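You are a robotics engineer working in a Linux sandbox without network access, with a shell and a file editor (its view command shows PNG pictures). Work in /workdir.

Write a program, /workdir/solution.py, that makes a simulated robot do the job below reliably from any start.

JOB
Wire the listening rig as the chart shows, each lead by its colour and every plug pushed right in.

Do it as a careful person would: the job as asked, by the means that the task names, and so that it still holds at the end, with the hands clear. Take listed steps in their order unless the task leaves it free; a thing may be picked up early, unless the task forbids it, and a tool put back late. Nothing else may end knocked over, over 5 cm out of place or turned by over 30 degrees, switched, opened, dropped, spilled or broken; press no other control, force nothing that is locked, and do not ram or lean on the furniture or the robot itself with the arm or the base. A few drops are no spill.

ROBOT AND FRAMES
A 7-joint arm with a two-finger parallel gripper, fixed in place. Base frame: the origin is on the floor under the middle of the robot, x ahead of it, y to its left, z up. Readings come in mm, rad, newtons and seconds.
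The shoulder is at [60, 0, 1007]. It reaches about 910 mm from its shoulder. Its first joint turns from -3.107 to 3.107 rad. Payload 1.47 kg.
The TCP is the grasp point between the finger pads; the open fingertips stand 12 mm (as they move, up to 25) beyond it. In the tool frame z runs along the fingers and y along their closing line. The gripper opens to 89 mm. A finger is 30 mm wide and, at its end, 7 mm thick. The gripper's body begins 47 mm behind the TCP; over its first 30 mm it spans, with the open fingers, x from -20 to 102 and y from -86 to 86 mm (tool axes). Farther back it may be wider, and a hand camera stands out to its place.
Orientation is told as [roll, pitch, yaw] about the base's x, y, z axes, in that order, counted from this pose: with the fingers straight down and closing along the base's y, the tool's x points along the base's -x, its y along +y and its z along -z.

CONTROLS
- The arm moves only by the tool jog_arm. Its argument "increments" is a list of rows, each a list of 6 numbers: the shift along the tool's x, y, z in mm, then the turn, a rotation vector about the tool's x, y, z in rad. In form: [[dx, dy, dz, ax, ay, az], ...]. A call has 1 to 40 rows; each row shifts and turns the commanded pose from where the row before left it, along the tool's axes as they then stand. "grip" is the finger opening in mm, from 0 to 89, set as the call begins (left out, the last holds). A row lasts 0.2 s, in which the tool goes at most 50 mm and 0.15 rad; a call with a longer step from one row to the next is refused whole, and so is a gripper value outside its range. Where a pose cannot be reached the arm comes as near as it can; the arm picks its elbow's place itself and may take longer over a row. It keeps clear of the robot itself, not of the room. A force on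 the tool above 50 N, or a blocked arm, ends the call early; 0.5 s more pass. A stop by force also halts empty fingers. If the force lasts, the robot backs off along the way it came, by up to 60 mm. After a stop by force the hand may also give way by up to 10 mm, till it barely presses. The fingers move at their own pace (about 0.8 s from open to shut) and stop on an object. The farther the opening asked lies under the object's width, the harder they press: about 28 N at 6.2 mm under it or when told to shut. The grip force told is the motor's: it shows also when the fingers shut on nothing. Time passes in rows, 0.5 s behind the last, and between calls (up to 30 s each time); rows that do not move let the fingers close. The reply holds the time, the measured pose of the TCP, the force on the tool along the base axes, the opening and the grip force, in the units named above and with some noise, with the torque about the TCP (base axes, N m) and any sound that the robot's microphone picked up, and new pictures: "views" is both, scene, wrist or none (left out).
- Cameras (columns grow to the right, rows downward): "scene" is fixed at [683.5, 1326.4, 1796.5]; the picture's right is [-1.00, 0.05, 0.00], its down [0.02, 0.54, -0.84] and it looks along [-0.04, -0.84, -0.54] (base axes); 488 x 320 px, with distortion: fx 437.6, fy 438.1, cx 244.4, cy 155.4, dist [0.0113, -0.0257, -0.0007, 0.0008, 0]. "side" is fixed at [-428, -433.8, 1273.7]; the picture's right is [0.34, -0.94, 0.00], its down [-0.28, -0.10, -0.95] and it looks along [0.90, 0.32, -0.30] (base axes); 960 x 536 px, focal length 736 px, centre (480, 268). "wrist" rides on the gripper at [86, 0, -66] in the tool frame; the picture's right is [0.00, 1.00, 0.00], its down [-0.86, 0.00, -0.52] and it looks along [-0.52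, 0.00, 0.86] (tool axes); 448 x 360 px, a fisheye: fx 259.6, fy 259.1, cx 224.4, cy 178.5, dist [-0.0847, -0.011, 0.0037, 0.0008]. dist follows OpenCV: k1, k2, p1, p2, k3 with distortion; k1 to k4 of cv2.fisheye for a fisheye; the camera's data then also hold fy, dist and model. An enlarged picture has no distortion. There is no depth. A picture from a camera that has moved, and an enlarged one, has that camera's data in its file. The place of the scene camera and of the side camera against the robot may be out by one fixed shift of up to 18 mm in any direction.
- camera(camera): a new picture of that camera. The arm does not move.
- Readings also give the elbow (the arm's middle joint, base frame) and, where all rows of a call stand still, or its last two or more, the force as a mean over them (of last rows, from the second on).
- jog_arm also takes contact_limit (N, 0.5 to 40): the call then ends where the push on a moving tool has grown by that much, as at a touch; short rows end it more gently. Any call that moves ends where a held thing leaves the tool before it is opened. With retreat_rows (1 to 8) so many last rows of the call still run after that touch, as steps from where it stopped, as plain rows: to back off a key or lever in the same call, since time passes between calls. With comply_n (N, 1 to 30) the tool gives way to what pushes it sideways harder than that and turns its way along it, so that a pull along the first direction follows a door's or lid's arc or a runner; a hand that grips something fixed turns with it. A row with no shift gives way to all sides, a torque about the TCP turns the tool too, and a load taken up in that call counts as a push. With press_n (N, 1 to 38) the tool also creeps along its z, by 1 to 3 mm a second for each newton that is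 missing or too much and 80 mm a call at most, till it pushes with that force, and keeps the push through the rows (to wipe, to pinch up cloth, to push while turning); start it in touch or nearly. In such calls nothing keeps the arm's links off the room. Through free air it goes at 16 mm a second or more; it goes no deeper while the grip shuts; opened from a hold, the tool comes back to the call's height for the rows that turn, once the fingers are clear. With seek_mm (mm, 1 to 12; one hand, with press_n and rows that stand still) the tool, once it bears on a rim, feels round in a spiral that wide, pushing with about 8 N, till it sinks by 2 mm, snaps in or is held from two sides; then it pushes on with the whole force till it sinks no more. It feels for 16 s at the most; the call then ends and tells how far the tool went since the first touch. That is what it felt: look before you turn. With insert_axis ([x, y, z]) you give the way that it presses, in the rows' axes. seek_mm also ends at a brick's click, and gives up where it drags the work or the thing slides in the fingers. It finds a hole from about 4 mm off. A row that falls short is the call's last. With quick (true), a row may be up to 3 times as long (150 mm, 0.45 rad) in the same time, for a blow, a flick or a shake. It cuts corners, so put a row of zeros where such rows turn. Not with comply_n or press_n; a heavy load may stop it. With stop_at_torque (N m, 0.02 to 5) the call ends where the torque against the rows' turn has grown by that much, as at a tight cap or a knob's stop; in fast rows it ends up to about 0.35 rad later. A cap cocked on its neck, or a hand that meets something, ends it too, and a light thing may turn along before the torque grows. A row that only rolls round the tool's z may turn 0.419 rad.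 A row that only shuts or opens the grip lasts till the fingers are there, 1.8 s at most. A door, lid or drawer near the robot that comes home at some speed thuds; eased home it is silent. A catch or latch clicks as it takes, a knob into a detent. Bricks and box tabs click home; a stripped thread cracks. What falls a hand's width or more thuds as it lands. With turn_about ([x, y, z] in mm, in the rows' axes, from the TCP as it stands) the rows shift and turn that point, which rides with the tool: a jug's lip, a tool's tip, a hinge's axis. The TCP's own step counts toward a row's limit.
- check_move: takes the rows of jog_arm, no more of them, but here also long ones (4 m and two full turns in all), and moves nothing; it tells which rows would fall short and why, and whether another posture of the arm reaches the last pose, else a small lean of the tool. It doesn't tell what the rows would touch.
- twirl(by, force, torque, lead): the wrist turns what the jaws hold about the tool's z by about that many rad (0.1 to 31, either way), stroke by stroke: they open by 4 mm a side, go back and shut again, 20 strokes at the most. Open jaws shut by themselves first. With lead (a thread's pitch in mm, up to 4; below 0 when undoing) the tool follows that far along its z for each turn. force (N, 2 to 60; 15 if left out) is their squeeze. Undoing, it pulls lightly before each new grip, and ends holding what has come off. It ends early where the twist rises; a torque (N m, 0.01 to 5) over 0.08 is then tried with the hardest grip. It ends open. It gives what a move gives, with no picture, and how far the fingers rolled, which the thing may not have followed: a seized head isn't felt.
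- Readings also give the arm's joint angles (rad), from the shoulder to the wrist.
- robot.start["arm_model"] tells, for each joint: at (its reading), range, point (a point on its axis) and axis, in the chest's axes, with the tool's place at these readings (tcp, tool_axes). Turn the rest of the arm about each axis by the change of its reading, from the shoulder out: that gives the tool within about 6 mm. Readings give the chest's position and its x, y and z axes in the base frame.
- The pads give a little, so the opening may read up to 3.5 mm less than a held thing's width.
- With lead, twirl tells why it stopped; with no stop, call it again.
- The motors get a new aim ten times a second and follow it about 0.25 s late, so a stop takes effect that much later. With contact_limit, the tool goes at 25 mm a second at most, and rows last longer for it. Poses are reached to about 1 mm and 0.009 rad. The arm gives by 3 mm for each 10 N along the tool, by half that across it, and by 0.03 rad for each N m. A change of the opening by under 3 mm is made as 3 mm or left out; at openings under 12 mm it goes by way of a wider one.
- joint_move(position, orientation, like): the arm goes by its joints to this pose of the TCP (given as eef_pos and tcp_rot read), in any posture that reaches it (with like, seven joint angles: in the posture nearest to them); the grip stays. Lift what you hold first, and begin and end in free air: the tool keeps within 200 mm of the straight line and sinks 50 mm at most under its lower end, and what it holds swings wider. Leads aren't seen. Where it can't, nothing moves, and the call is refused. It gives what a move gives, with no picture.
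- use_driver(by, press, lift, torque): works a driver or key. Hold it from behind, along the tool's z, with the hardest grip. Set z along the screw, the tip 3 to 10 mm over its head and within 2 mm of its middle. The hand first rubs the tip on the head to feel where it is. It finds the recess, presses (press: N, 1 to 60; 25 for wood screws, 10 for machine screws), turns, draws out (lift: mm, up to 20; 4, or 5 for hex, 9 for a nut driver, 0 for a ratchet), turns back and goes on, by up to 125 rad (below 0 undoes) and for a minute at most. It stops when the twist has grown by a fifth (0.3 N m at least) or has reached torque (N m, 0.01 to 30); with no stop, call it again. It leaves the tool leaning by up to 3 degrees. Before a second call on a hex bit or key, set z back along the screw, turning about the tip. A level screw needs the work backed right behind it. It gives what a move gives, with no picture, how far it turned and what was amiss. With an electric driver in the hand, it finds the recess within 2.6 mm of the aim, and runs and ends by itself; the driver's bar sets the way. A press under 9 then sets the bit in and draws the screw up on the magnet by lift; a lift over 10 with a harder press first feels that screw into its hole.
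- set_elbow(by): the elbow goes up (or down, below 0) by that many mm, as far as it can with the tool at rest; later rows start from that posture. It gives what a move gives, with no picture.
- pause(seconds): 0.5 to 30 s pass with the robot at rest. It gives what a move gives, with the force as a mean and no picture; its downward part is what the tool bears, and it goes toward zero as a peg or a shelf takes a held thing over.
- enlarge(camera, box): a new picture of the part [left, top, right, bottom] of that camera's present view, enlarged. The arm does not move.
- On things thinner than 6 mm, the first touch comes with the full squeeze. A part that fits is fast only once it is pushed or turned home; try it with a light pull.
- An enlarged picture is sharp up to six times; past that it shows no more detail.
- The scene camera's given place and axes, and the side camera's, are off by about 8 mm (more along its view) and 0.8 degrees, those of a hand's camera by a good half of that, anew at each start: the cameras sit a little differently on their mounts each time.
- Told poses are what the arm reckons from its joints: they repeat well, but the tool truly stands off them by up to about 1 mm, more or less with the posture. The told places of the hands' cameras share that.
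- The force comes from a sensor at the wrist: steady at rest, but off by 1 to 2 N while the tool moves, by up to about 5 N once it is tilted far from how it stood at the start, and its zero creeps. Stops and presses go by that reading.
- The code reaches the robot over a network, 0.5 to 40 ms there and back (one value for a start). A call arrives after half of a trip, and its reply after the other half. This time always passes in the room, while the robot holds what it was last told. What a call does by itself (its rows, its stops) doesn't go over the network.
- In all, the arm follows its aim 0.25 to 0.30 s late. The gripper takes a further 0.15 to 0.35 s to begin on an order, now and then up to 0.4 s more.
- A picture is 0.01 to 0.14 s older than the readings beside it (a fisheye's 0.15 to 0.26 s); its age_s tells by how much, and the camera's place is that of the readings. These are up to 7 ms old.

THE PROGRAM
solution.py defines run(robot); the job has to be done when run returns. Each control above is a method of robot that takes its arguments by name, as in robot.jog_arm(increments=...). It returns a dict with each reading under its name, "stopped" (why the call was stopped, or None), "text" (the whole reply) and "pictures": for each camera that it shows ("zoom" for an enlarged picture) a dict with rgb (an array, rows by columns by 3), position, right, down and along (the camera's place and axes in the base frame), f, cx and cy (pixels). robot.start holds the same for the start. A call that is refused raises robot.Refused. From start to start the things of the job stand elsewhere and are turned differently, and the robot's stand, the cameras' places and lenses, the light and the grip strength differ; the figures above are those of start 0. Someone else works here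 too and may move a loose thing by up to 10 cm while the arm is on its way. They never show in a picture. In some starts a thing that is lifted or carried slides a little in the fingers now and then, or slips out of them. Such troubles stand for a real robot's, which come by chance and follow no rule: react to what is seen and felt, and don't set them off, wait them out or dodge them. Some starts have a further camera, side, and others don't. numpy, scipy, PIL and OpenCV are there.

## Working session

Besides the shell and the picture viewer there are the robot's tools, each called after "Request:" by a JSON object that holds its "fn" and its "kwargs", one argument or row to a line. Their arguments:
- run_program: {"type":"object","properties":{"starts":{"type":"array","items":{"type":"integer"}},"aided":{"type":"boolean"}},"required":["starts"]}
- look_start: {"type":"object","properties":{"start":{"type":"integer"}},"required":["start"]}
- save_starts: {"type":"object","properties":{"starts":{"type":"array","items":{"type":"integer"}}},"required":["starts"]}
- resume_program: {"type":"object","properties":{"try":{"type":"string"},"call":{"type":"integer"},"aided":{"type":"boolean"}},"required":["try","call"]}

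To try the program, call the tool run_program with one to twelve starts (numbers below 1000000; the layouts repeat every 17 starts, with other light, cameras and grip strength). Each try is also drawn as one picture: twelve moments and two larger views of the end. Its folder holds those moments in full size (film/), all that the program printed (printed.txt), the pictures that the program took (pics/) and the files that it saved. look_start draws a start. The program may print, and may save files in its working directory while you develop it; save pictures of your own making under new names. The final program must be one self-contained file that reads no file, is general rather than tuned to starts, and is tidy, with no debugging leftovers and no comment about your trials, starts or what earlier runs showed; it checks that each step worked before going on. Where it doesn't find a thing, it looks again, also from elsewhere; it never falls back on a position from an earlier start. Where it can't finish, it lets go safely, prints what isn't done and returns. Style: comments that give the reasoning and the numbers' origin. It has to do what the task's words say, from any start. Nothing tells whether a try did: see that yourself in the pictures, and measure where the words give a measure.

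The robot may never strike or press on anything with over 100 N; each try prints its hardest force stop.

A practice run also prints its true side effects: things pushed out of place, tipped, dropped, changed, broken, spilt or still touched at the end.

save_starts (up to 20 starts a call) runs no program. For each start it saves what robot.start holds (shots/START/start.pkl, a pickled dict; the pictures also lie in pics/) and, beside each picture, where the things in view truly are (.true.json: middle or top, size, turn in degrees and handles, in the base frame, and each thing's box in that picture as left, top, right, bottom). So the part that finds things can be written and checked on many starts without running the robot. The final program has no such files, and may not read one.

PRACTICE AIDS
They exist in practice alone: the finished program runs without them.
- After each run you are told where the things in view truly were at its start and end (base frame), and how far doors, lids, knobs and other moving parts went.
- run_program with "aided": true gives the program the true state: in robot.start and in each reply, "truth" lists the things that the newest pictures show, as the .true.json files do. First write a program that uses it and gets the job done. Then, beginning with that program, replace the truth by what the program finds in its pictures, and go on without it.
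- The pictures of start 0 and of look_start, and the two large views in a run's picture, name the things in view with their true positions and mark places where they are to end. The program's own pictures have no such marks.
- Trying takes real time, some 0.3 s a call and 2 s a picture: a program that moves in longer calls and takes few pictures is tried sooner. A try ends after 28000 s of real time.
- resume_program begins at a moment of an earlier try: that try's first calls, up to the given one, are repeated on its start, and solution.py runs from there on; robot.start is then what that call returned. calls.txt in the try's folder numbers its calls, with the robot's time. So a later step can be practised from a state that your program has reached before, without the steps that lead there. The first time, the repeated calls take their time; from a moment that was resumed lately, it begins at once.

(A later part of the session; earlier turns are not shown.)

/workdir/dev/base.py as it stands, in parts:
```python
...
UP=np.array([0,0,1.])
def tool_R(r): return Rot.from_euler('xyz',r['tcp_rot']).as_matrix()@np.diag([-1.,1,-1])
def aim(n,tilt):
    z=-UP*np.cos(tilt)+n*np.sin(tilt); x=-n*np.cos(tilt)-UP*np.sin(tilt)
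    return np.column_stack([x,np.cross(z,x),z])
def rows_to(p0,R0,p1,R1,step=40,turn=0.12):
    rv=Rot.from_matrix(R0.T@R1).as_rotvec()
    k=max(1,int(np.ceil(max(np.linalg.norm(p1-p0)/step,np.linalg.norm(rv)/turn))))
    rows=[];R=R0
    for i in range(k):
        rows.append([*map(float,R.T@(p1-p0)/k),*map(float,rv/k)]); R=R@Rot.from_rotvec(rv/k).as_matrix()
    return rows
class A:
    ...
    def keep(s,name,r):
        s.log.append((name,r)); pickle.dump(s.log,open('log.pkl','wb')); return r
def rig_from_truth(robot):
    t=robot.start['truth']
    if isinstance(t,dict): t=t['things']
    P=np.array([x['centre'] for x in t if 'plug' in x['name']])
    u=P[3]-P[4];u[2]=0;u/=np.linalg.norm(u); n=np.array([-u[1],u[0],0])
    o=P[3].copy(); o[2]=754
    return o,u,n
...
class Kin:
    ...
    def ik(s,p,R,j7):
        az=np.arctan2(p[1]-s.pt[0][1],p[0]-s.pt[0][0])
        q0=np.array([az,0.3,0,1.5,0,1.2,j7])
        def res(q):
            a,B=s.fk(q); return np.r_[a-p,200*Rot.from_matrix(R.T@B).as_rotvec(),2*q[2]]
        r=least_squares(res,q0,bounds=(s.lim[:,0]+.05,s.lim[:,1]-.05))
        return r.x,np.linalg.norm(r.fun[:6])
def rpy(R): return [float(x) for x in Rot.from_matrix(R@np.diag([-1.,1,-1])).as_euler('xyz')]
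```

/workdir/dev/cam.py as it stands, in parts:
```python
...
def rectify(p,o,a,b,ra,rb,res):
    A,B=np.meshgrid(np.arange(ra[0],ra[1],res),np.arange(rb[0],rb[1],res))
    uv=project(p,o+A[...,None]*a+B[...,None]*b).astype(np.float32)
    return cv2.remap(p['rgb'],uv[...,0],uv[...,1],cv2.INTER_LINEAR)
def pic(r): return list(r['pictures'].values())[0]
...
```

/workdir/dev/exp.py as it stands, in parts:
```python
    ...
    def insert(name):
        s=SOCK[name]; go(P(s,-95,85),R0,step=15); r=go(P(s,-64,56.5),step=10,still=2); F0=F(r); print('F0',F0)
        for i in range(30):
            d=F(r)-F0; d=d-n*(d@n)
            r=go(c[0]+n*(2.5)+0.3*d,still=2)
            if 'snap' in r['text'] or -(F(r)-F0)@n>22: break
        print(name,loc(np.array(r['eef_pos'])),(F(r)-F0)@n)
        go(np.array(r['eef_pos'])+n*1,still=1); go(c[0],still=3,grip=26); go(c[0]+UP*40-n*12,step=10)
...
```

View /workdir/v/a.png

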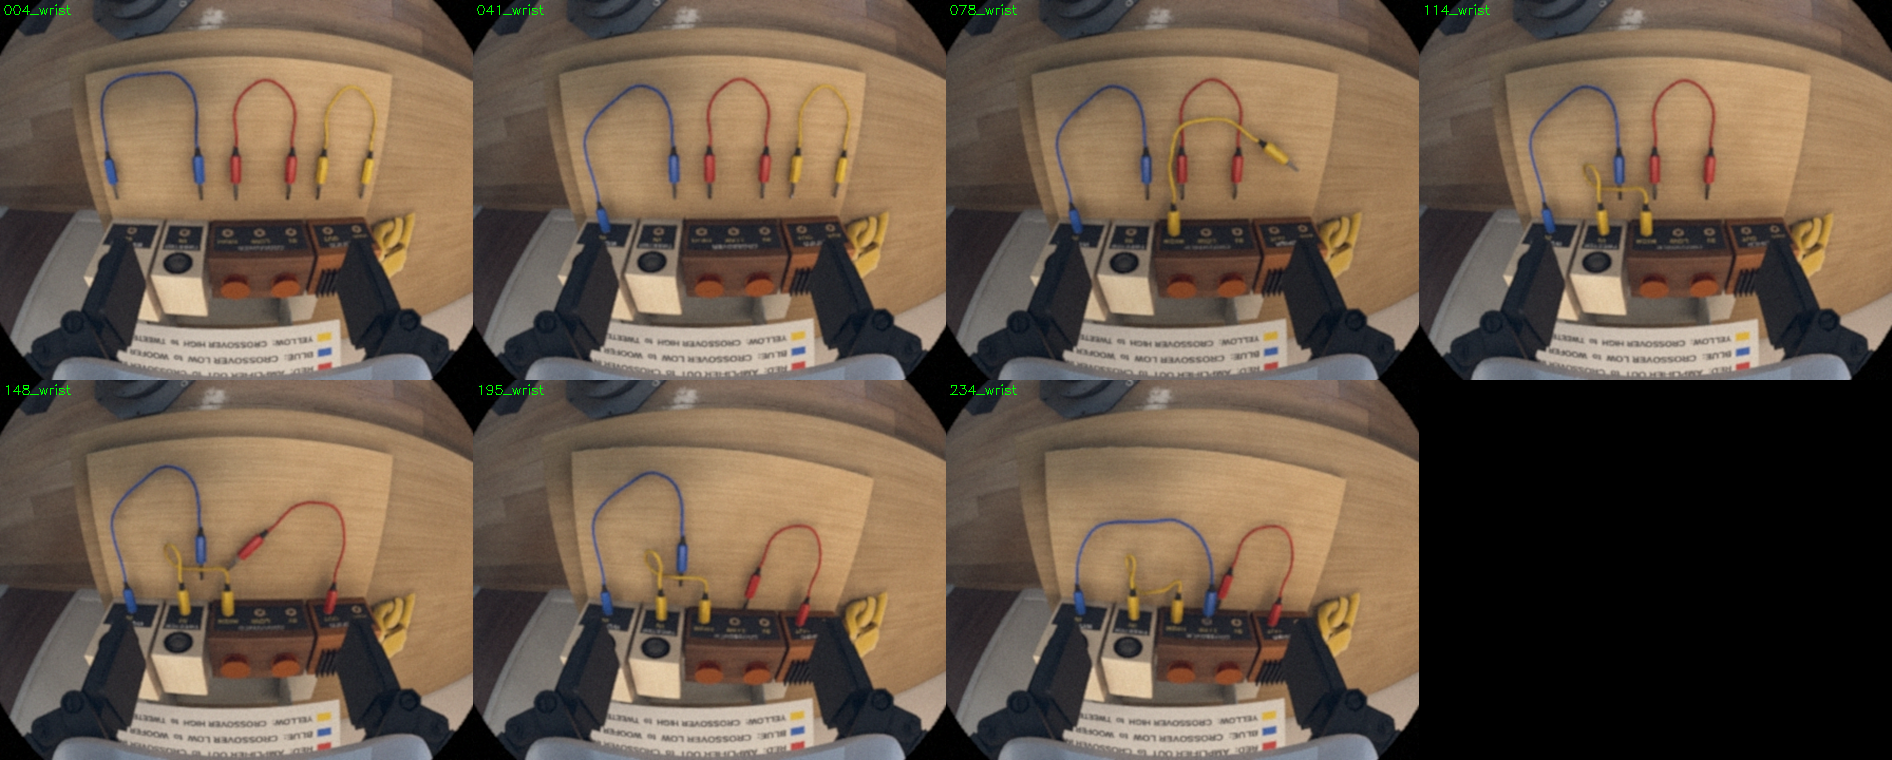

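```bash
cd /workdir; cat > dev/exp2.py <<'EOF'
def run(robot):
    a=A(robot); k=Kin(robot.start); a.keep('start',robot.start)
    t=robot.start['truth']; a.keep('truth',t)
    o,u,n=rig_from_truth(robot); o=o-373*u+74.5*n; a.keep('rig',(o,u,n))
    P=lambda a_,b,c:o+u*a_+n*b+UP*c
    T=np.radians(18)
    c=[np.array(robot.start['eef_pos']),tool_R(robot.start)]
    def jm(p,R):
        q,e=k.ik(p,R,-2.3); r=robot.joint_move(position=list(map(float,p)),orientation=rpy(R),like=list(map(float,q))); c[:]=p,R
    def go(p,R=None,step=45,still=0,**kw):
        R=c[1] if R is None else R
        r=robot.jog_arm(increments=rows_to(c[0],c[1],p,R,step,0.14)+[[0]*6]*still,**kw); c[:]=p,R
        if 'reach' in r['text']: print(r['text'].split('\n')[-4][:150])
        return r
    Z=lambda *b:a.keep('z',robot.enlarge(camera='wrist',box=list(b)))
    yaw=lambda d:Rot.from_rotvec(UP*np.radians(d)).apply(n)
    m=P(190,-130,0); az=np.arctan2(m[1],m[0]-60)-0.5; d=np.array([np.cos(az),np.sin(az),0])
    jm(m-80*d+UP*330,aim(d,0)); a.keep('top',go(c[0],views='wrist'))
    a.keep('over',go(P(175,-170,270),aim(n,0),still=1,views='wrist')); Z(84,10,364,290)
    a.keep('chart',go(P(175,-170,400),aim(n,np.radians(35)),still=1,views='wrist')); Z(104,40,344,280)
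    a.keep('cal',go(P(120,-130,130),aim(yaw(-30),T),still=1,views='wrist')); Z(114,120,334,340)
    a.keep('cal',go(P(230,-130,130),aim(yaw(20),T),still=1,views='wrist')); Z(114,120,334,340)
    a.keep('cal',go(P(154,-110,110),aim(n,np.radians(-8)),still=1,views='wrist')); Z(114,120,334,340)
    a.keep('cal',go(P(154,-110,100),aim(n,np.radians(25)),still=1,views='wrist')); Z(114,120,334,340)
    for uu in (68,188,238):
        a.keep('pre',go(P(uu,-96,75),aim(n,T),still=2,views='wrist',grip=26)); Z(154,80,294,220)
    print(c[0])
EOF
cat dev/base.py dev/cam.py dev/exp2.py > solution.py
```

```text
(no output)
```

Request:
{"fn": "run_program", "kwargs": {
  "starts": [0,2,3,4,5,6,7,8,9,10,11,12],
  "aided": true
}}

```text
start 0: the program ran to its end; ended at 20 s after 20 calls; force stops 0; side effects: none; picture: runs/009_start0/film.png
truly, at the start (base frame, mm): red lead middle [595.0, 62.0, 757.0]; red plug middle [688.0, 19.0, 761.0], turned -137.0 degrees; red plug middle [633.0, -33.0, 761.0], turned -137.0 degrees; blue lead middle [471.0, -32.0, 757.0]; blue plug middle [597.0, -67.0, 761.0], turned -137.0 degrees; blue plug middle [499.0, -160.0, 761.0], turned -137.0 degrees; yellow lead middle [682.0, 144.0, 757.0]; yellow plug middle [775.0, 101.0, 761.0], turned -137.0 degrees; yellow plug middle [720.0, 50.0, 761.0], turned -137.0 degrees
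truly, at the end (base frame, mm): red lead middle [595.0, 62.0, 757.0]; red plug middle [688.0, 19.0, 761.0], turned -137.0 degrees; red plug middle [633.0, -33.0, 761.0], turned -137.0 degrees; blue lead middle [471.0, -32.0, 757.0]; blue plug middle [597.0, -67.0, 761.0], turned -137.0 degrees; blue plug middle [499.0, -160.0, 761.0], turned -137.0 degrees; yellow lead middle [682.0, 144.0, 757.0]; yellow plug middle [775.0, 101.0, 761.0], turned -137.0 degrees; yellow plug middle [720.0, 50.0, 761.0], turned -137.0 degrees; listening rig middle [639.0, -31.0, 817.0], turned -137.0 degrees; wiring chart middle [844.0, -282.0, 933.0], turned -134.0 degrees; leaf tray middle [827.0, -135.0, 562.0], turned -135.0 degrees; duster middle [990.0, 41.0, 759.0], its own corners [[939.0, 64.0, 747.0], [960.0, 144.0, 741.0], [968.0, 25.0, 784.0], [968.0, -48.0, 741.0]], 21% lying open
[582.31524585 -51.62186655 829.        ]

start 2: the program ran to its end; ended at 20 s after 20 calls; force stops 0; side effects: none; picture: runs/009_start2/film.png
truly, at the start (base frame, mm): red lead middle [490.0, -181.0, 757.0]; red plug middle [527.0, -276.0, 761.0], turned -180.0 degrees; red plug middle [452.0, -276.0, 761.0], turned -180.0 degrees; blue lead middle [335.0, -164.0, 757.0]; blue plug middle [402.0, -276.0, 761.0], turned -180.0 degrees; blue plug middle [267.0, -276.0, 761.0], turned -180.0 degrees; yellow lead middle [610.0, -181.0, 757.0]; yellow plug middle [647.0, -276.0, 761.0], turned -180.0 degrees; yellow plug middle [572.0, -276.0, 761.0], turned -180.0 degrees
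truly, at the end (base frame, mm): red lead middle [490.0, -181.0, 757.0]; red plug middle [527.0, -276.0, 761.0], turned -180.0 degrees; red plug middle [452.0, -276.0, 761.0], turned -180.0 degrees; blue lead middle [335.0, -164.0, 757.0]; blue plug middle [402.0, -276.0, 761.0], turned -180.0 degrees; blue plug middle [267.0, -276.0, 761.0], turned -180.0 degrees; yellow lead middle [610.0, -181.0, 757.0]; yellow plug middle [647.0, -276.0, 761.0], turned -180.0 degrees; yellow plug middle [572.0, -276.0, 761.0], turned -180.0 degrees; listening rig middle [457.0, -278.0, 817.0], turned -180.0 degrees; wiring chart middle [461.0, -594.0, 933.0], turned 180.0 degrees; duster middle [779.0, -471.0, 759.0], its own corners [[759.0, -419.0, 747.0], [830.0, -377.0, 741.0], [753.0, -466.0, 784.0], [701.0, -519.0, 741.0]], 21% lying open
[ 402.  -254.5  829. ]

start 3: the program ran to its end; ended at 18 s after 20 calls; force stops 0; side effects: none; picture: runs/009_start3/film.png
truly, at the start (base frame, mm): red lead middle [498.0, 229.0, 757.0]; red plug middle [592.0, 189.0, 761.0], turned -134.0 degrees; red plug middle [540.0, 135.0, 761.0], turned -134.0 degrees; blue lead middle [378.0, 129.0, 757.0]; blue plug middle [505.0, 100.0, 761.0], turned -134.0 degrees; blue plug middle [411.0, 3.0, 761.0], turned -134.0 degrees; yellow lead middle [581.0, 315.0, 757.0]; yellow plug middle [676.0, 276.0, 761.0], turned -134.0 degrees; yellow plug middle [623.0, 222.0, 761.0], turned -134.0 degrees; listening rig middle [545.0, 137.0, 817.0], turned -134.0 degrees; wiring chart middle [755.0, -94.0, 933.0], turned -137.0 degrees
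truly, at the end (base frame, mm): red lead middle [498.0, 229.0, 757.0]; red plug middle [592.0, 189.0, 761.0], turned -134.0 degrees; red plug middle [540.0, 135.0, 761.0], turned -134.0 degrees; blue lead middle [378.0, 129.0, 757.0]; blue plug middle [505.0, 100.0, 761.0], turned -134.0 degrees; blue plug middle [411.0, 3.0, 761.0], turned -134.0 degrees; yellow lead middle [581.0, 315.0, 757.0]; yellow plug middle [676.0, 276.0, 761.0], turned -134.0 degrees; yellow plug middle [623.0, 222.0, 761.0], turned -134.0 degrees; listening rig middle [545.0, 137.0, 817.0], turned -134.0 degrees; wiring chart middle [755.0, -94.0, 933.0], turned -137.0 degrees; duster middle [884.0, 217.0, 759.0], its own corners [[833.0, 240.0, 747.0], [854.0, 321.0, 741.0], [862.0, 202.0, 784.0], [862.0, 129.0, 741.0]], 21% lying open
[489.60239538 114.84325389 829.        ]

start 4: the program ran to its end; ended at 23 s after 20 calls; force stops 0; side effects: none; picture: runs/009_start4/film.png
truly, at the start (base frame, mm): red lead middle [572.0, 161.0, 757.0]; red plug middle [668.0, 126.0, 761.0], turned -132.0 degrees; red plug middle [618.0, 70.0, 761.0], turned -132.0 degrees; blue lead middle [456.0, 56.0, 757.0]; blue plug middle [585.0, 32.0, 761.0], turned -132.0 degrees; blue plug middle [495.0, -69.0, 761.0], turned -132.0 degrees; yellow lead middle [652.0, 251.0, 757.0]; yellow plug middle [748.0, 216.0, 761.0], turned -132.0 degrees; yellow plug middle [698.0, 160.0, 761.0], turned -132.0 degrees; listening rig middle [623.0, 72.0, 817.0], turned -132.0 degrees; wiring chart middle [829.0, -187.0, 933.0], turned -143.0 degrees
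truly, at the end (base frame, mm): red lead middle [572.0, 161.0, 757.0]; red plug middle [668.0, 126.0, 761.0], turned -132.0 degrees; red plug middle [618.0, 70.0, 761.0], turned -132.0 degrees; blue lead middle [456.0, 56.0, 757.0]; blue plug middle [585.0, 32.0, 761.0], turned -132.0 degrees; blue plug middle [495.0, -69.0, 761.0], turned -132.0 degrees; yellow lead middle [652.0, 251.0, 757.0]; yellow plug middle [748.0, 216.0, 761.0], turned -132.0 degrees; yellow plug middle [698.0, 160.0, 761.0], turned -132.0 degrees; listening rig middle [623.0, 72.0, 817.0], turned -132.0 degrees; wiring chart middle [829.0, -187.0, 933.0], turned -143.0 degrees; leaf tray middle [792.0, -28.0, 562.0], turned -135.0 degrees; duster middle [955.0, 147.0, 759.0], its own corners [[904.0, 170.0, 747.0], [924.0, 250.0, 741.0], [933.0, 132.0, 784.0], [933.0, 58.0, 741.0]], 21% lying open
[568.54450206  46.23218395 829.        ]

start 5: the program ran to its end; ended at 23 s after 20 calls; force stops 0; side effects: none; picture: runs/009_start5/film.png
truly, at the start (base frame, mm): red lead middle [525.0, 127.0, 757.0]; red plug middle [618.0, 84.0, 761.0], turned -136.0 degrees; red plug middle [563.0, 33.0, 761.0], turned -136.0 degrees; blue lead middle [401.0, 33.0, 757.0]; blue plug middle [527.0, -2.0, 761.0], turned -136.0 degrees; blue plug middle [429.0, -95.0, 761.0], turned -136.0 degrees; yellow lead middle [612.0, 210.0, 757.0]; yellow plug middle [705.0, 167.0, 761.0], turned -136.0 degrees; yellow plug middle [650.0, 115.0, 761.0], turned -136.0 degrees; listening rig middle [569.0, 34.0, 817.0], turned -136.0 degrees; wiring chart middle [785.0, -211.0, 933.0], turned -135.0 degrees
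truly, at the end (base frame, mm): red lead middle [525.0, 127.0, 757.0]; red plug middle [618.0, 84.0, 761.0], turned -136.0 degrees; red plug middle [563.0, 33.0, 761.0], turned -136.0 degrees; blue lead middle [401.0, 33.0, 757.0]; blue plug middle [527.0, -2.0, 761.0], turned -136.0 degrees; blue plug middle [429.0, -95.0, 761.0], turned -136.0 degrees; yellow lead middle [612.0, 210.0, 757.0]; yellow plug middle [705.0, 167.0, 761.0], turned -136.0 degrees; yellow plug middle [650.0, 115.0, 761.0], turned -136.0 degrees; listening rig middle [569.0, 34.0, 817.0], turned -136.0 degrees; wiring chart middle [785.0, -211.0, 933.0], turned -135.0 degrees; duster middle [919.0, 111.0, 759.0], its own corners [[868.0, 134.0, 747.0], [889.0, 215.0, 741.0], [897.0, 96.0, 784.0], [898.0, 23.0, 741.0]], 21% lying open
[512.10817144  13.53700677 829.        ]

start 6: the program ran to its end; ended at 18 s after 20 calls; force stops 0; side effects: none; picture: runs/009_start6/film.png
truly, at the start (base frame, mm): red lead middle [484.0, 64.0, 757.0]; red plug middle [578.0, 23.0, 761.0], turned -135.0 degrees; red plug middle [525.0, -30.0, 761.0], turned -135.0 degrees; blue lead middle [362.0, -34.0, 757.0]; blue plug middle [489.0, -65.0, 761.0], turned -135.0 degrees; blue plug middle [394.0, -161.0, 761.0], turned -135.0 degrees; yellow lead middle [569.0, 149.0, 757.0]; yellow plug middle [663.0, 108.0, 761.0], turned -135.0 degrees; yellow plug middle [610.0, 55.0, 761.0], turned -135.0 degrees; listening rig middle [530.0, -28.0, 817.0], turned -135.0 degrees; wiring chart middle [744.0, -226.0, 933.0], turned -136.0 degrees
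truly, at the end (base frame, mm): red lead middle [484.0, 64.0, 757.0]; red plug middle [578.0, 23.0, 761.0], turned -135.0 degrees; red plug middle [525.0, -30.0, 761.0], turned -135.0 degrees; blue lead middle [362.0, -34.0, 757.0]; blue plug middle [489.0, -65.0, 761.0], turned -135.0 degrees; blue plug middle [394.0, -161.0, 761.0], turned -135.0 degrees; yellow lead middle [569.0, 149.0, 757.0]; yellow plug middle [663.0, 108.0, 761.0], turned -135.0 degrees; yellow plug middle [610.0, 55.0, 761.0], turned -135.0 degrees; listening rig middle [530.0, -28.0, 817.0], turned -135.0 degrees; wiring chart middle [744.0, -226.0, 933.0], turned -136.0 degrees; duster middle [884.0, 76.0, 759.0], its own corners [[833.0, 99.0, 747.0], [854.0, 179.0, 741.0], [862.0, 61.0, 784.0], [862.0, -13.0, 741.0]], 21% lying open
[474.25661966 -50.33778874 829.        ]

start 7: the program ran to its end; ended at 23 s after 20 calls; force stops 0; side effects: none; picture: runs/009_start7/film.png
truly, at the start (base frame, mm): red lead middle [556.0, 16.0, 757.0]; red plug middle [651.0, -21.0, 761.0], turned -133.0 degrees; red plug middle [600.0, -76.0, 761.0], turned -133.0 degrees; blue lead middle [438.0, -85.0, 757.0]; blue plug middle [565.0, -112.0, 761.0], turned -133.0 degrees; blue plug middle [473.0, -211.0, 761.0], turned -133.0 degrees; yellow lead middle [638.0, 104.0, 757.0]; yellow plug middle [733.0, 66.0, 761.0], turned -133.0 degrees; yellow plug middle [682.0, 12.0, 761.0], turned -133.0 degrees; listening rig middle [605.0, -74.0, 817.0], turned -133.0 degrees; wiring chart middle [817.0, -287.0, 933.0], turned -133.0 degrees
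truly, at the end (base frame, mm): red lead middle [556.0, 16.0, 757.0]; red plug middle [651.0, -21.0, 761.0], turned -133.0 degrees; red plug middle [600.0, -76.0, 761.0], turned -133.0 degrees; blue lead middle [438.0, -85.0, 757.0]; blue plug middle [565.0, -112.0, 761.0], turned -133.0 degrees; blue plug middle [473.0, -211.0, 761.0], turned -133.0 degrees; yellow lead middle [638.0, 104.0, 757.0]; yellow plug middle [733.0, 66.0, 761.0], turned -133.0 degrees; yellow plug middle [682.0, 12.0, 761.0], turned -133.0 degrees; listening rig middle [605.0, -74.0, 817.0], turned -133.0 degrees; wiring chart middle [817.0, -287.0, 933.0], turned -133.0 degrees; duster middle [955.0, 6.0, 759.0], its own corners [[904.0, 28.0, 747.0], [924.0, 109.0, 741.0], [933.0, -10.0, 784.0], [933.0, -83.0, 741.0]], 21% lying open
[549.71491492 -97.8537591  829.        ]

start 8: the program ran to its end; ended at 23 s after 20 calls; force stops 0; side effects: none; picture: runs/009_start8/film.png
truly, at the start (base frame, mm): red lead middle [493.0, -350.0, 757.0]; red plug middle [530.0, -445.0, 761.0], turned -180.0 degrees; red plug middle [455.0, -445.0, 761.0], turned -180.0 degrees; blue lead middle [337.0, -334.0, 757.0]; blue plug middle [405.0, -446.0, 761.0], turned -180.0 degrees; blue plug middle [270.0, -446.0, 761.0], turned -180.0 degrees; yellow lead middle [612.0, -350.0, 757.0]; yellow plug middle [650.0, -445.0, 761.0], turned -180.0 degrees; yellow plug middle [575.0, -445.0, 761.0], turned -180.0 degrees; listening rig middle [460.0, -448.0, 817.0], turned -180.0 degrees
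truly, at the end (base frame, mm): red lead middle [493.0, -350.0, 757.0]; red plug middle [530.0, -445.0, 761.0], turned -180.0 degrees; red plug middle [455.0, -445.0, 761.0], turned -180.0 degrees; blue lead middle [337.0, -334.0, 757.0]; blue plug middle [405.0, -446.0, 761.0], turned -180.0 degrees; blue plug middle [270.0, -446.0, 761.0], turned -180.0 degrees; yellow lead middle [612.0, -350.0, 757.0]; yellow plug middle [650.0, -445.0, 761.0], turned -180.0 degrees; yellow plug middle [575.0, -445.0, 761.0], turned -180.0 degrees; listening rig middle [460.0, -448.0, 817.0], turned -180.0 degrees; short leaf middle [467.0, -571.0, 570.0], turned -115.0 degrees; wiring chart middle [443.0, -754.0, 933.0], turned 180.0 degrees; long leaf middle [465.0, -675.0, 570.0], turned 120.0 degrees; leaf tray middle [540.0, -630.0, 562.0], turned -180.0 degrees; duster middle [779.0, -621.0, 759.0], its own corners [[759.0, -569.0, 747.0], [830.0, -527.0, 741.0], [753.0, -616.0, 784.0], [701.0, -669.0, 741.0]], 21% lying open
[ 404.9429538  -424.14481252  829.        ]

start 9: the program ran to its end; ended at 18 s after 20 calls; force stops 0; side effects: none; picture: runs/009_start9/film.png
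truly, at the start (base frame, mm): red lead middle [569.0, 169.0, 757.0]; red plug middle [665.0, 133.0, 761.0], turned -132.0 degrees; red plug middle [614.0, 78.0, 761.0], turned -132.0 degrees; blue lead middle [452.0, 66.0, 757.0]; blue plug middle [580.0, 41.0, 761.0], turned -132.0 degrees; blue plug middle [489.0, -59.0, 761.0], turned -132.0 degrees; yellow lead middle [650.0, 258.0, 757.0]; yellow plug middle [746.0, 222.0, 761.0], turned -132.0 degrees; yellow plug middle [695.0, 166.0, 761.0], turned -132.0 degrees; listening rig middle [619.0, 80.0, 817.0], turned -132.0 degrees; wiring chart middle [815.0, -169.0, 933.0], turned -132.0 degrees
truly, at the end (base frame, mm): red lead middle [569.0, 169.0, 757.0]; red plug middle [665.0, 133.0, 761.0], turned -132.0 degrees; red plug middle [614.0, 78.0, 761.0], turned -132.0 degrees; blue lead middle [452.0, 66.0, 757.0]; blue plug middle [580.0, 41.0, 761.0], turned -132.0 degrees; blue plug middle [489.0, -59.0, 761.0], turned -132.0 degrees; yellow lead middle [650.0, 258.0, 757.0]; yellow plug middle [746.0, 222.0, 761.0], turned -132.0 degrees; yellow plug middle [695.0, 166.0, 761.0], turned -132.0 degrees; listening rig middle [619.0, 80.0, 817.0], turned -132.0 degrees; wiring chart middle [815.0, -169.0, 933.0], turned -132.0 degrees; leaf tray middle [792.0, -28.0, 562.0], turned -135.0 degrees; duster middle [955.0, 147.0, 759.0], its own corners [[904.0, 170.0, 747.0], [924.0, 250.0, 741.0], [933.0, 131.0, 784.0], [933.0, 58.0, 741.0]], 21% lying open
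[564.24518286  55.12892909 829.        ]

start 10: the program ran to its end; ended at 23 s after 20 calls; force stops 0; side effects: none; picture: runs/009_start10/film.png
truly, at the start (base frame, mm): red lead middle [538.0, 58.0, 757.0]; red plug middle [633.0, 19.0, 761.0], turned -134.0 degrees; red plug middle [581.0, -35.0, 761.0], turned -134.0 degrees; blue lead middle [418.0, -42.0, 757.0]; blue plug middle [546.0, -71.0, 761.0], turned -134.0 degrees; blue plug middle [452.0, -168.0, 761.0], turned -134.0 degrees; yellow lead middle [622.0, 144.0, 757.0]; yellow plug middle [716.0, 105.0, 761.0], turned -134.0 degrees; yellow plug middle [664.0, 51.0, 761.0], turned -134.0 degrees; listening rig middle [586.0, -33.0, 817.0], turned -134.0 degrees; wiring chart middle [793.0, -298.0, 933.0], turned -135.0 degrees
truly, at the end (base frame, mm): red lead middle [538.0, 58.0, 757.0]; red plug middle [633.0, 19.0, 761.0], turned -134.0 degrees; red plug middle [581.0, -35.0, 761.0], turned -134.0 degrees; blue lead middle [418.0, -42.0, 757.0]; blue plug middle [546.0, -71.0, 761.0], turned -134.0 degrees; blue plug middle [452.0, -168.0, 761.0], turned -134.0 degrees; yellow lead middle [622.0, 144.0, 757.0]; yellow plug middle [716.0, 105.0, 761.0], turned -134.0 degrees; yellow plug middle [664.0, 51.0, 761.0], turned -134.0 degrees; listening rig middle [586.0, -33.0, 817.0], turned -134.0 degrees; wiring chart middle [793.0, -298.0, 933.0], turned -135.0 degrees; duster middle [919.0, 41.0, 759.0], its own corners [[868.0, 64.0, 747.0], [889.0, 144.0, 741.0], [897.0, 25.0, 784.0], [898.0, -48.0, 741.0]], 21% lying open
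[530.39093689 -56.00843329 829.        ]

start 11: the program ran to its end; ended at 19 s after 20 calls; force stops 0; side effects: none; picture: runs/009_start11/film.png
truly, at the start (base frame, mm): red lead middle [515.0, 47.0, 757.0]; red plug middle [610.0, 10.0, 761.0], turned -133.0 degrees; red plug middle [559.0, -45.0, 761.0], turned -133.0 degrees; blue lead middle [397.0, -56.0, 757.0]; blue plug middle [525.0, -82.0, 761.0], turned -133.0 degrees; blue plug middle [434.0, -181.0, 761.0], turned -133.0 degrees; yellow lead middle [596.0, 135.0, 757.0]; yellow plug middle [691.0, 98.0, 761.0], turned -133.0 degrees; yellow plug middle [640.0, 43.0, 761.0], turned -133.0 degrees; listening rig middle [564.0, -43.0, 817.0], turned -133.0 degrees
truly, at the end (base frame, mm): red lead middle [515.0, 47.0, 757.0]; red plug middle [610.0, 10.0, 761.0], turned -133.0 degrees; red plug middle [559.0, -45.0, 761.0], turned -133.0 degrees; blue lead middle [397.0, -56.0, 757.0]; blue plug middle [525.0, -82.0, 761.0], turned -133.0 degrees; blue plug middle [434.0, -181.0, 761.0], turned -133.0 degrees; yellow lead middle [596.0, 135.0, 757.0]; yellow plug middle [691.0, 98.0, 761.0], turned -133.0 degrees; yellow plug middle [640.0, 43.0, 761.0], turned -133.0 degrees; listening rig middle [564.0, -43.0, 817.0], turned -133.0 degrees; wiring chart middle [779.0, -263.0, 933.0], turned -138.0 degrees; duster middle [919.0, 41.0, 759.0], its own corners [[868.0, 64.0, 747.0], [889.0, 144.0, 741.0], [897.0, 25.0, 784.0], [898.0, -48.0, 741.0]], 21% lying open
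[509.65081733 -67.13954225 829.        ]

start 12: the program ran to its end; ended at 24 s after 20 calls; force stops 0; side effects: none; picture: runs/009_start12/film.png
truly, at the start (base frame, mm): red lead middle [534.0, 182.0, 757.0]; red plug middle [625.0, 138.0, 761.0], turned -137.0 degrees; red plug middle [570.0, 87.0, 761.0], turned -137.0 degrees; blue lead middle [408.0, 90.0, 757.0]; blue plug middle [534.0, 53.0, 761.0], turned -137.0 degrees; blue plug middle [434.0, -38.0, 761.0], turned -137.0 degrees; yellow lead middle [622.0, 264.0, 757.0]; yellow plug middle [714.0, 219.0, 761.0], turned -137.0 degrees; yellow plug middle [658.0, 168.0, 761.0], turned -137.0 degrees; listening rig middle [576.0, 89.0, 817.0], turned -137.0 degrees; wiring chart middle [765.0, -137.0, 933.0], turned -135.0 degrees
truly, at the end (base frame, mm): red lead middle [534.0, 182.0, 757.0]; red plug middle [625.0, 138.0, 761.0], turned -137.0 degrees; red plug middle [570.0, 87.0, 761.0], turned -137.0 degrees; blue lead middle [408.0, 90.0, 757.0]; blue plug middle [534.0, 53.0, 761.0], turned -137.0 degrees; blue plug middle [434.0, -38.0, 761.0], turned -137.0 degrees; yellow lead middle [622.0, 264.0, 757.0]; yellow plug middle [714.0, 219.0, 761.0], turned -137.0 degrees; yellow plug middle [658.0, 168.0, 761.0], turned -137.0 degrees; listening rig middle [576.0, 89.0, 817.0], turned -137.0 degrees; wiring chart middle [765.0, -137.0, 933.0], turned -135.0 degrees; leaf tray middle [757.0, 7.0, 562.0], turned -135.0 degrees; duster middle [919.0, 182.0, 759.0], its own corners [[868.0, 205.0, 747.0], [889.0, 285.0, 741.0], [897.0, 167.0, 784.0], [898.0, 93.0, 741.0]], 21% lying open
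[518.91848804  69.12656248 829.        ]
```

```bash
cd /workdir
python3 - <<'EOF'
import pickle,cv2,numpy as np,sys
sys.path.insert(0,'dev')
rows=[]
for s in (0,4,5,8):
    L=pickle.load(open(f'runs/009_start{s}/log.pkl','rb'))
    ims=[cv2.resize(list(L[i][1]['pictures'].values())[0]['rgb'],(330,330) if L[i][0]=='z' else (410,330),interpolation=cv2.INTER_AREA) for i in (3,5,7,9,17)]
    rows.append(np.hstack(ims))
print([n for n,_ in L])
cv2.imwrite('v/a.png',np.vstack(rows)[...,::-1])
EOF
```

```text
['start', 'truth', 'rig', 'top', 'over', 'z', 'chart', 'z', 'cal', 'z', 'cal', 'z', 'cal', 'z', 'cal', 'z', 'pre', 'z', 'pre', 'z', 'pre', 'z']
```

View /workdir/v/a.png

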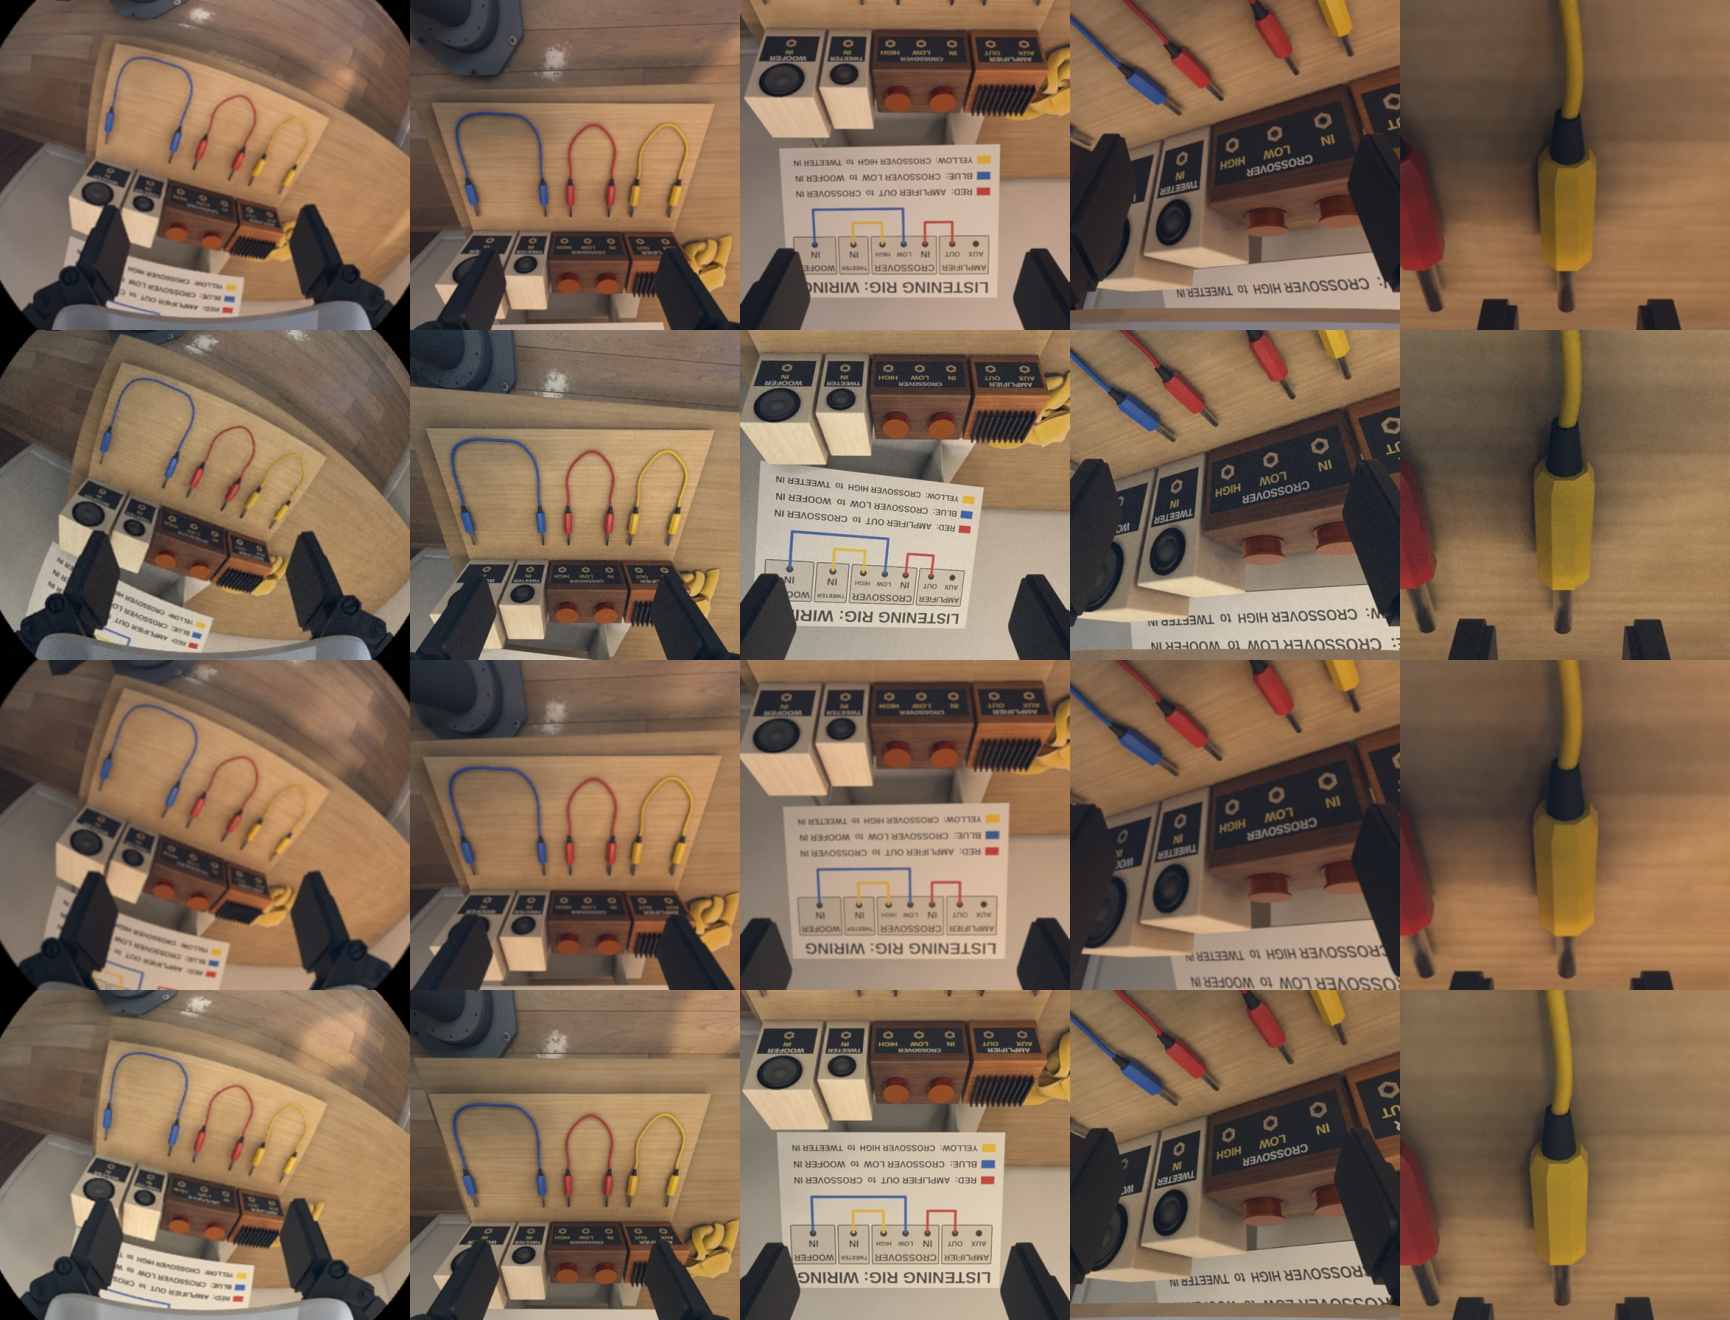

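```bash
cd /workdir; cat > dev/col.py <<'EOF'
import sys; sys.path.insert(0,'dev')
from base import *; from cam import *
np.set_printoptions(precision=2,suppress=True,linewidth=220)
for s in (0,2,3,4,5,6,7,8,9,10,11,12):
    L=pickle.load(open(f'runs/009_start{s}/log.pkl','rb')); o,u,n=L[2][1]
    out=[]
    for i in (4,):
        p=pic(L[i][1]); im=rectify(p,o+UP*10,u,-n,(-30,390),(20,250),1.).astype(float)
        ch=lambda im:np.stack([np.log((im[...,0]+8)/(im[...,1]+8)),np.log((im[...,1]+8)/(im[...,2]+8))],-1)
        c=ch(cv2.GaussianBlur(im,(0,0),1)); w=np.median(c.reshape(-1,2),0); c-=w
        def best(uu,d):
            q=c[60:85,uu+30-8:uu+30+8].reshape(-1,2); k=q@d; return q[k>np.percentile(k,60)].mean(0)
        print(s,'wood',np.median(im.reshape(-1,3),0).round(),w,'y',best(68,[0,1]),'r',best(188,[1,0]),'b',best(238,[-1,-1]),'woodspread',np.percentile(c[150:200,260:360].reshape(-1,2),[1,99],axis=0).T.ravel(),end=' ')
        p=pic(L[17][1]); c=ch(cv2.GaussianBlur(p['rgb'].astype(float),(0,0),1)); w2=np.median(c.reshape(-1,2),0); c-=w2
        print('near',w2,c[270:330,215:235].mean((0,1)))
EOF
python3 dev/col.py
```

```text
0 wood [164. 124.  89.] [0.25 0.31] y [0.06 0.6 ] r [ 0.67 -0.21] b [-0.53 -0.78] woodspread [-0.2  -0.01 -0.52 -0.02] near [0.27 0.29] [0.01 0.63]
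2 wood [147. 127. 101.] [0.15 0.22] y [0.06 0.61] r [ 0.72 -0.23] b [-0.55 -0.77] woodspread [-0.31 -0.02 -0.58 -0.01] near [0.15 0.21] [0.02 0.58]
3 wood [168. 130.  96.] [0.24 0.29] y [0.05 0.59] r [ 0.68 -0.21] b [-0.52 -0.76] woodspread [-0.2  -0.01 -0.52  0.01] near [0.24 0.28] [0.01 0.56]
4 wood [179. 146. 106.] [0.19 0.3 ] y [0.06 0.63] r [ 0.67 -0.22] b [-0.54 -0.77] woodspread [-0.24 -0.01 -0.54 -0.  ] near [0.2  0.29] [0.02 0.61]
5 wood [165. 123.  86.] [0.27 0.33] y [0.04 0.59] r [ 0.65 -0.23] b [-0.54 -0.76] woodspread [-0.19 -0.01 -0.52 -0.02] near [0.27 0.31] [0.01 0.53]
6 wood [164. 131.  98.] [0.2  0.27] y [0.03 0.49] r [ 0.67 -0.2 ] b [-0.52 -0.75] woodspread [-0.32 -0.01 -0.59 -0.01] near [0.21 0.27] [0.02 0.65]
7 wood [183. 150. 109.] [0.18 0.29] y [0.06 0.64] r [ 0.66 -0.21] b [-0.52 -0.77] woodspread [-0.24  0.   -0.55 -0.01] near [0.19 0.28] [0.01 0.58]
8 wood [179. 142. 102.] [0.2  0.32] y [0.06 0.59] r [ 0.7  -0.22] b [-0.54 -0.75] woodspread [-0.24 -0.01 -0.52 -0.01] near [0.21 0.32] [0.01 0.65]
9 wood [176. 136.  96.] [0.24 0.33] y [0.03 0.57] r [ 0.65 -0.21] b [-0.5  -0.75] woodspread [-0.23 -0.01 -0.54 -0.02] near [0.25 0.31] [0.01 0.56]
10 wood [182. 141. 101.] [0.23 0.31] y [0.02 0.58] r [ 0.7  -0.21] b [-0.52 -0.77] woodspread [-0.26 -0.   -0.58 -0.02] near [0.24 0.3 ] [0.01 0.67]
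11 wood [153. 119.  89.] [0.23 0.27] y [0.04 0.49] r [ 0.67 -0.26] b [-0.59 -0.78] woodspread [-0.28 -0.01 -0.56 -0.02] near [0.24 0.25] [0.04 0.58]
12 wood [175. 139. 103.] [0.22 0.29] y [0.03 0.56] r [ 0.66 -0.23] b [-0.53 -0.76] woodspread [-0.24 -0.02 -0.55 -0.02] near [0.22 0.27] [-0.01  0.58]
```

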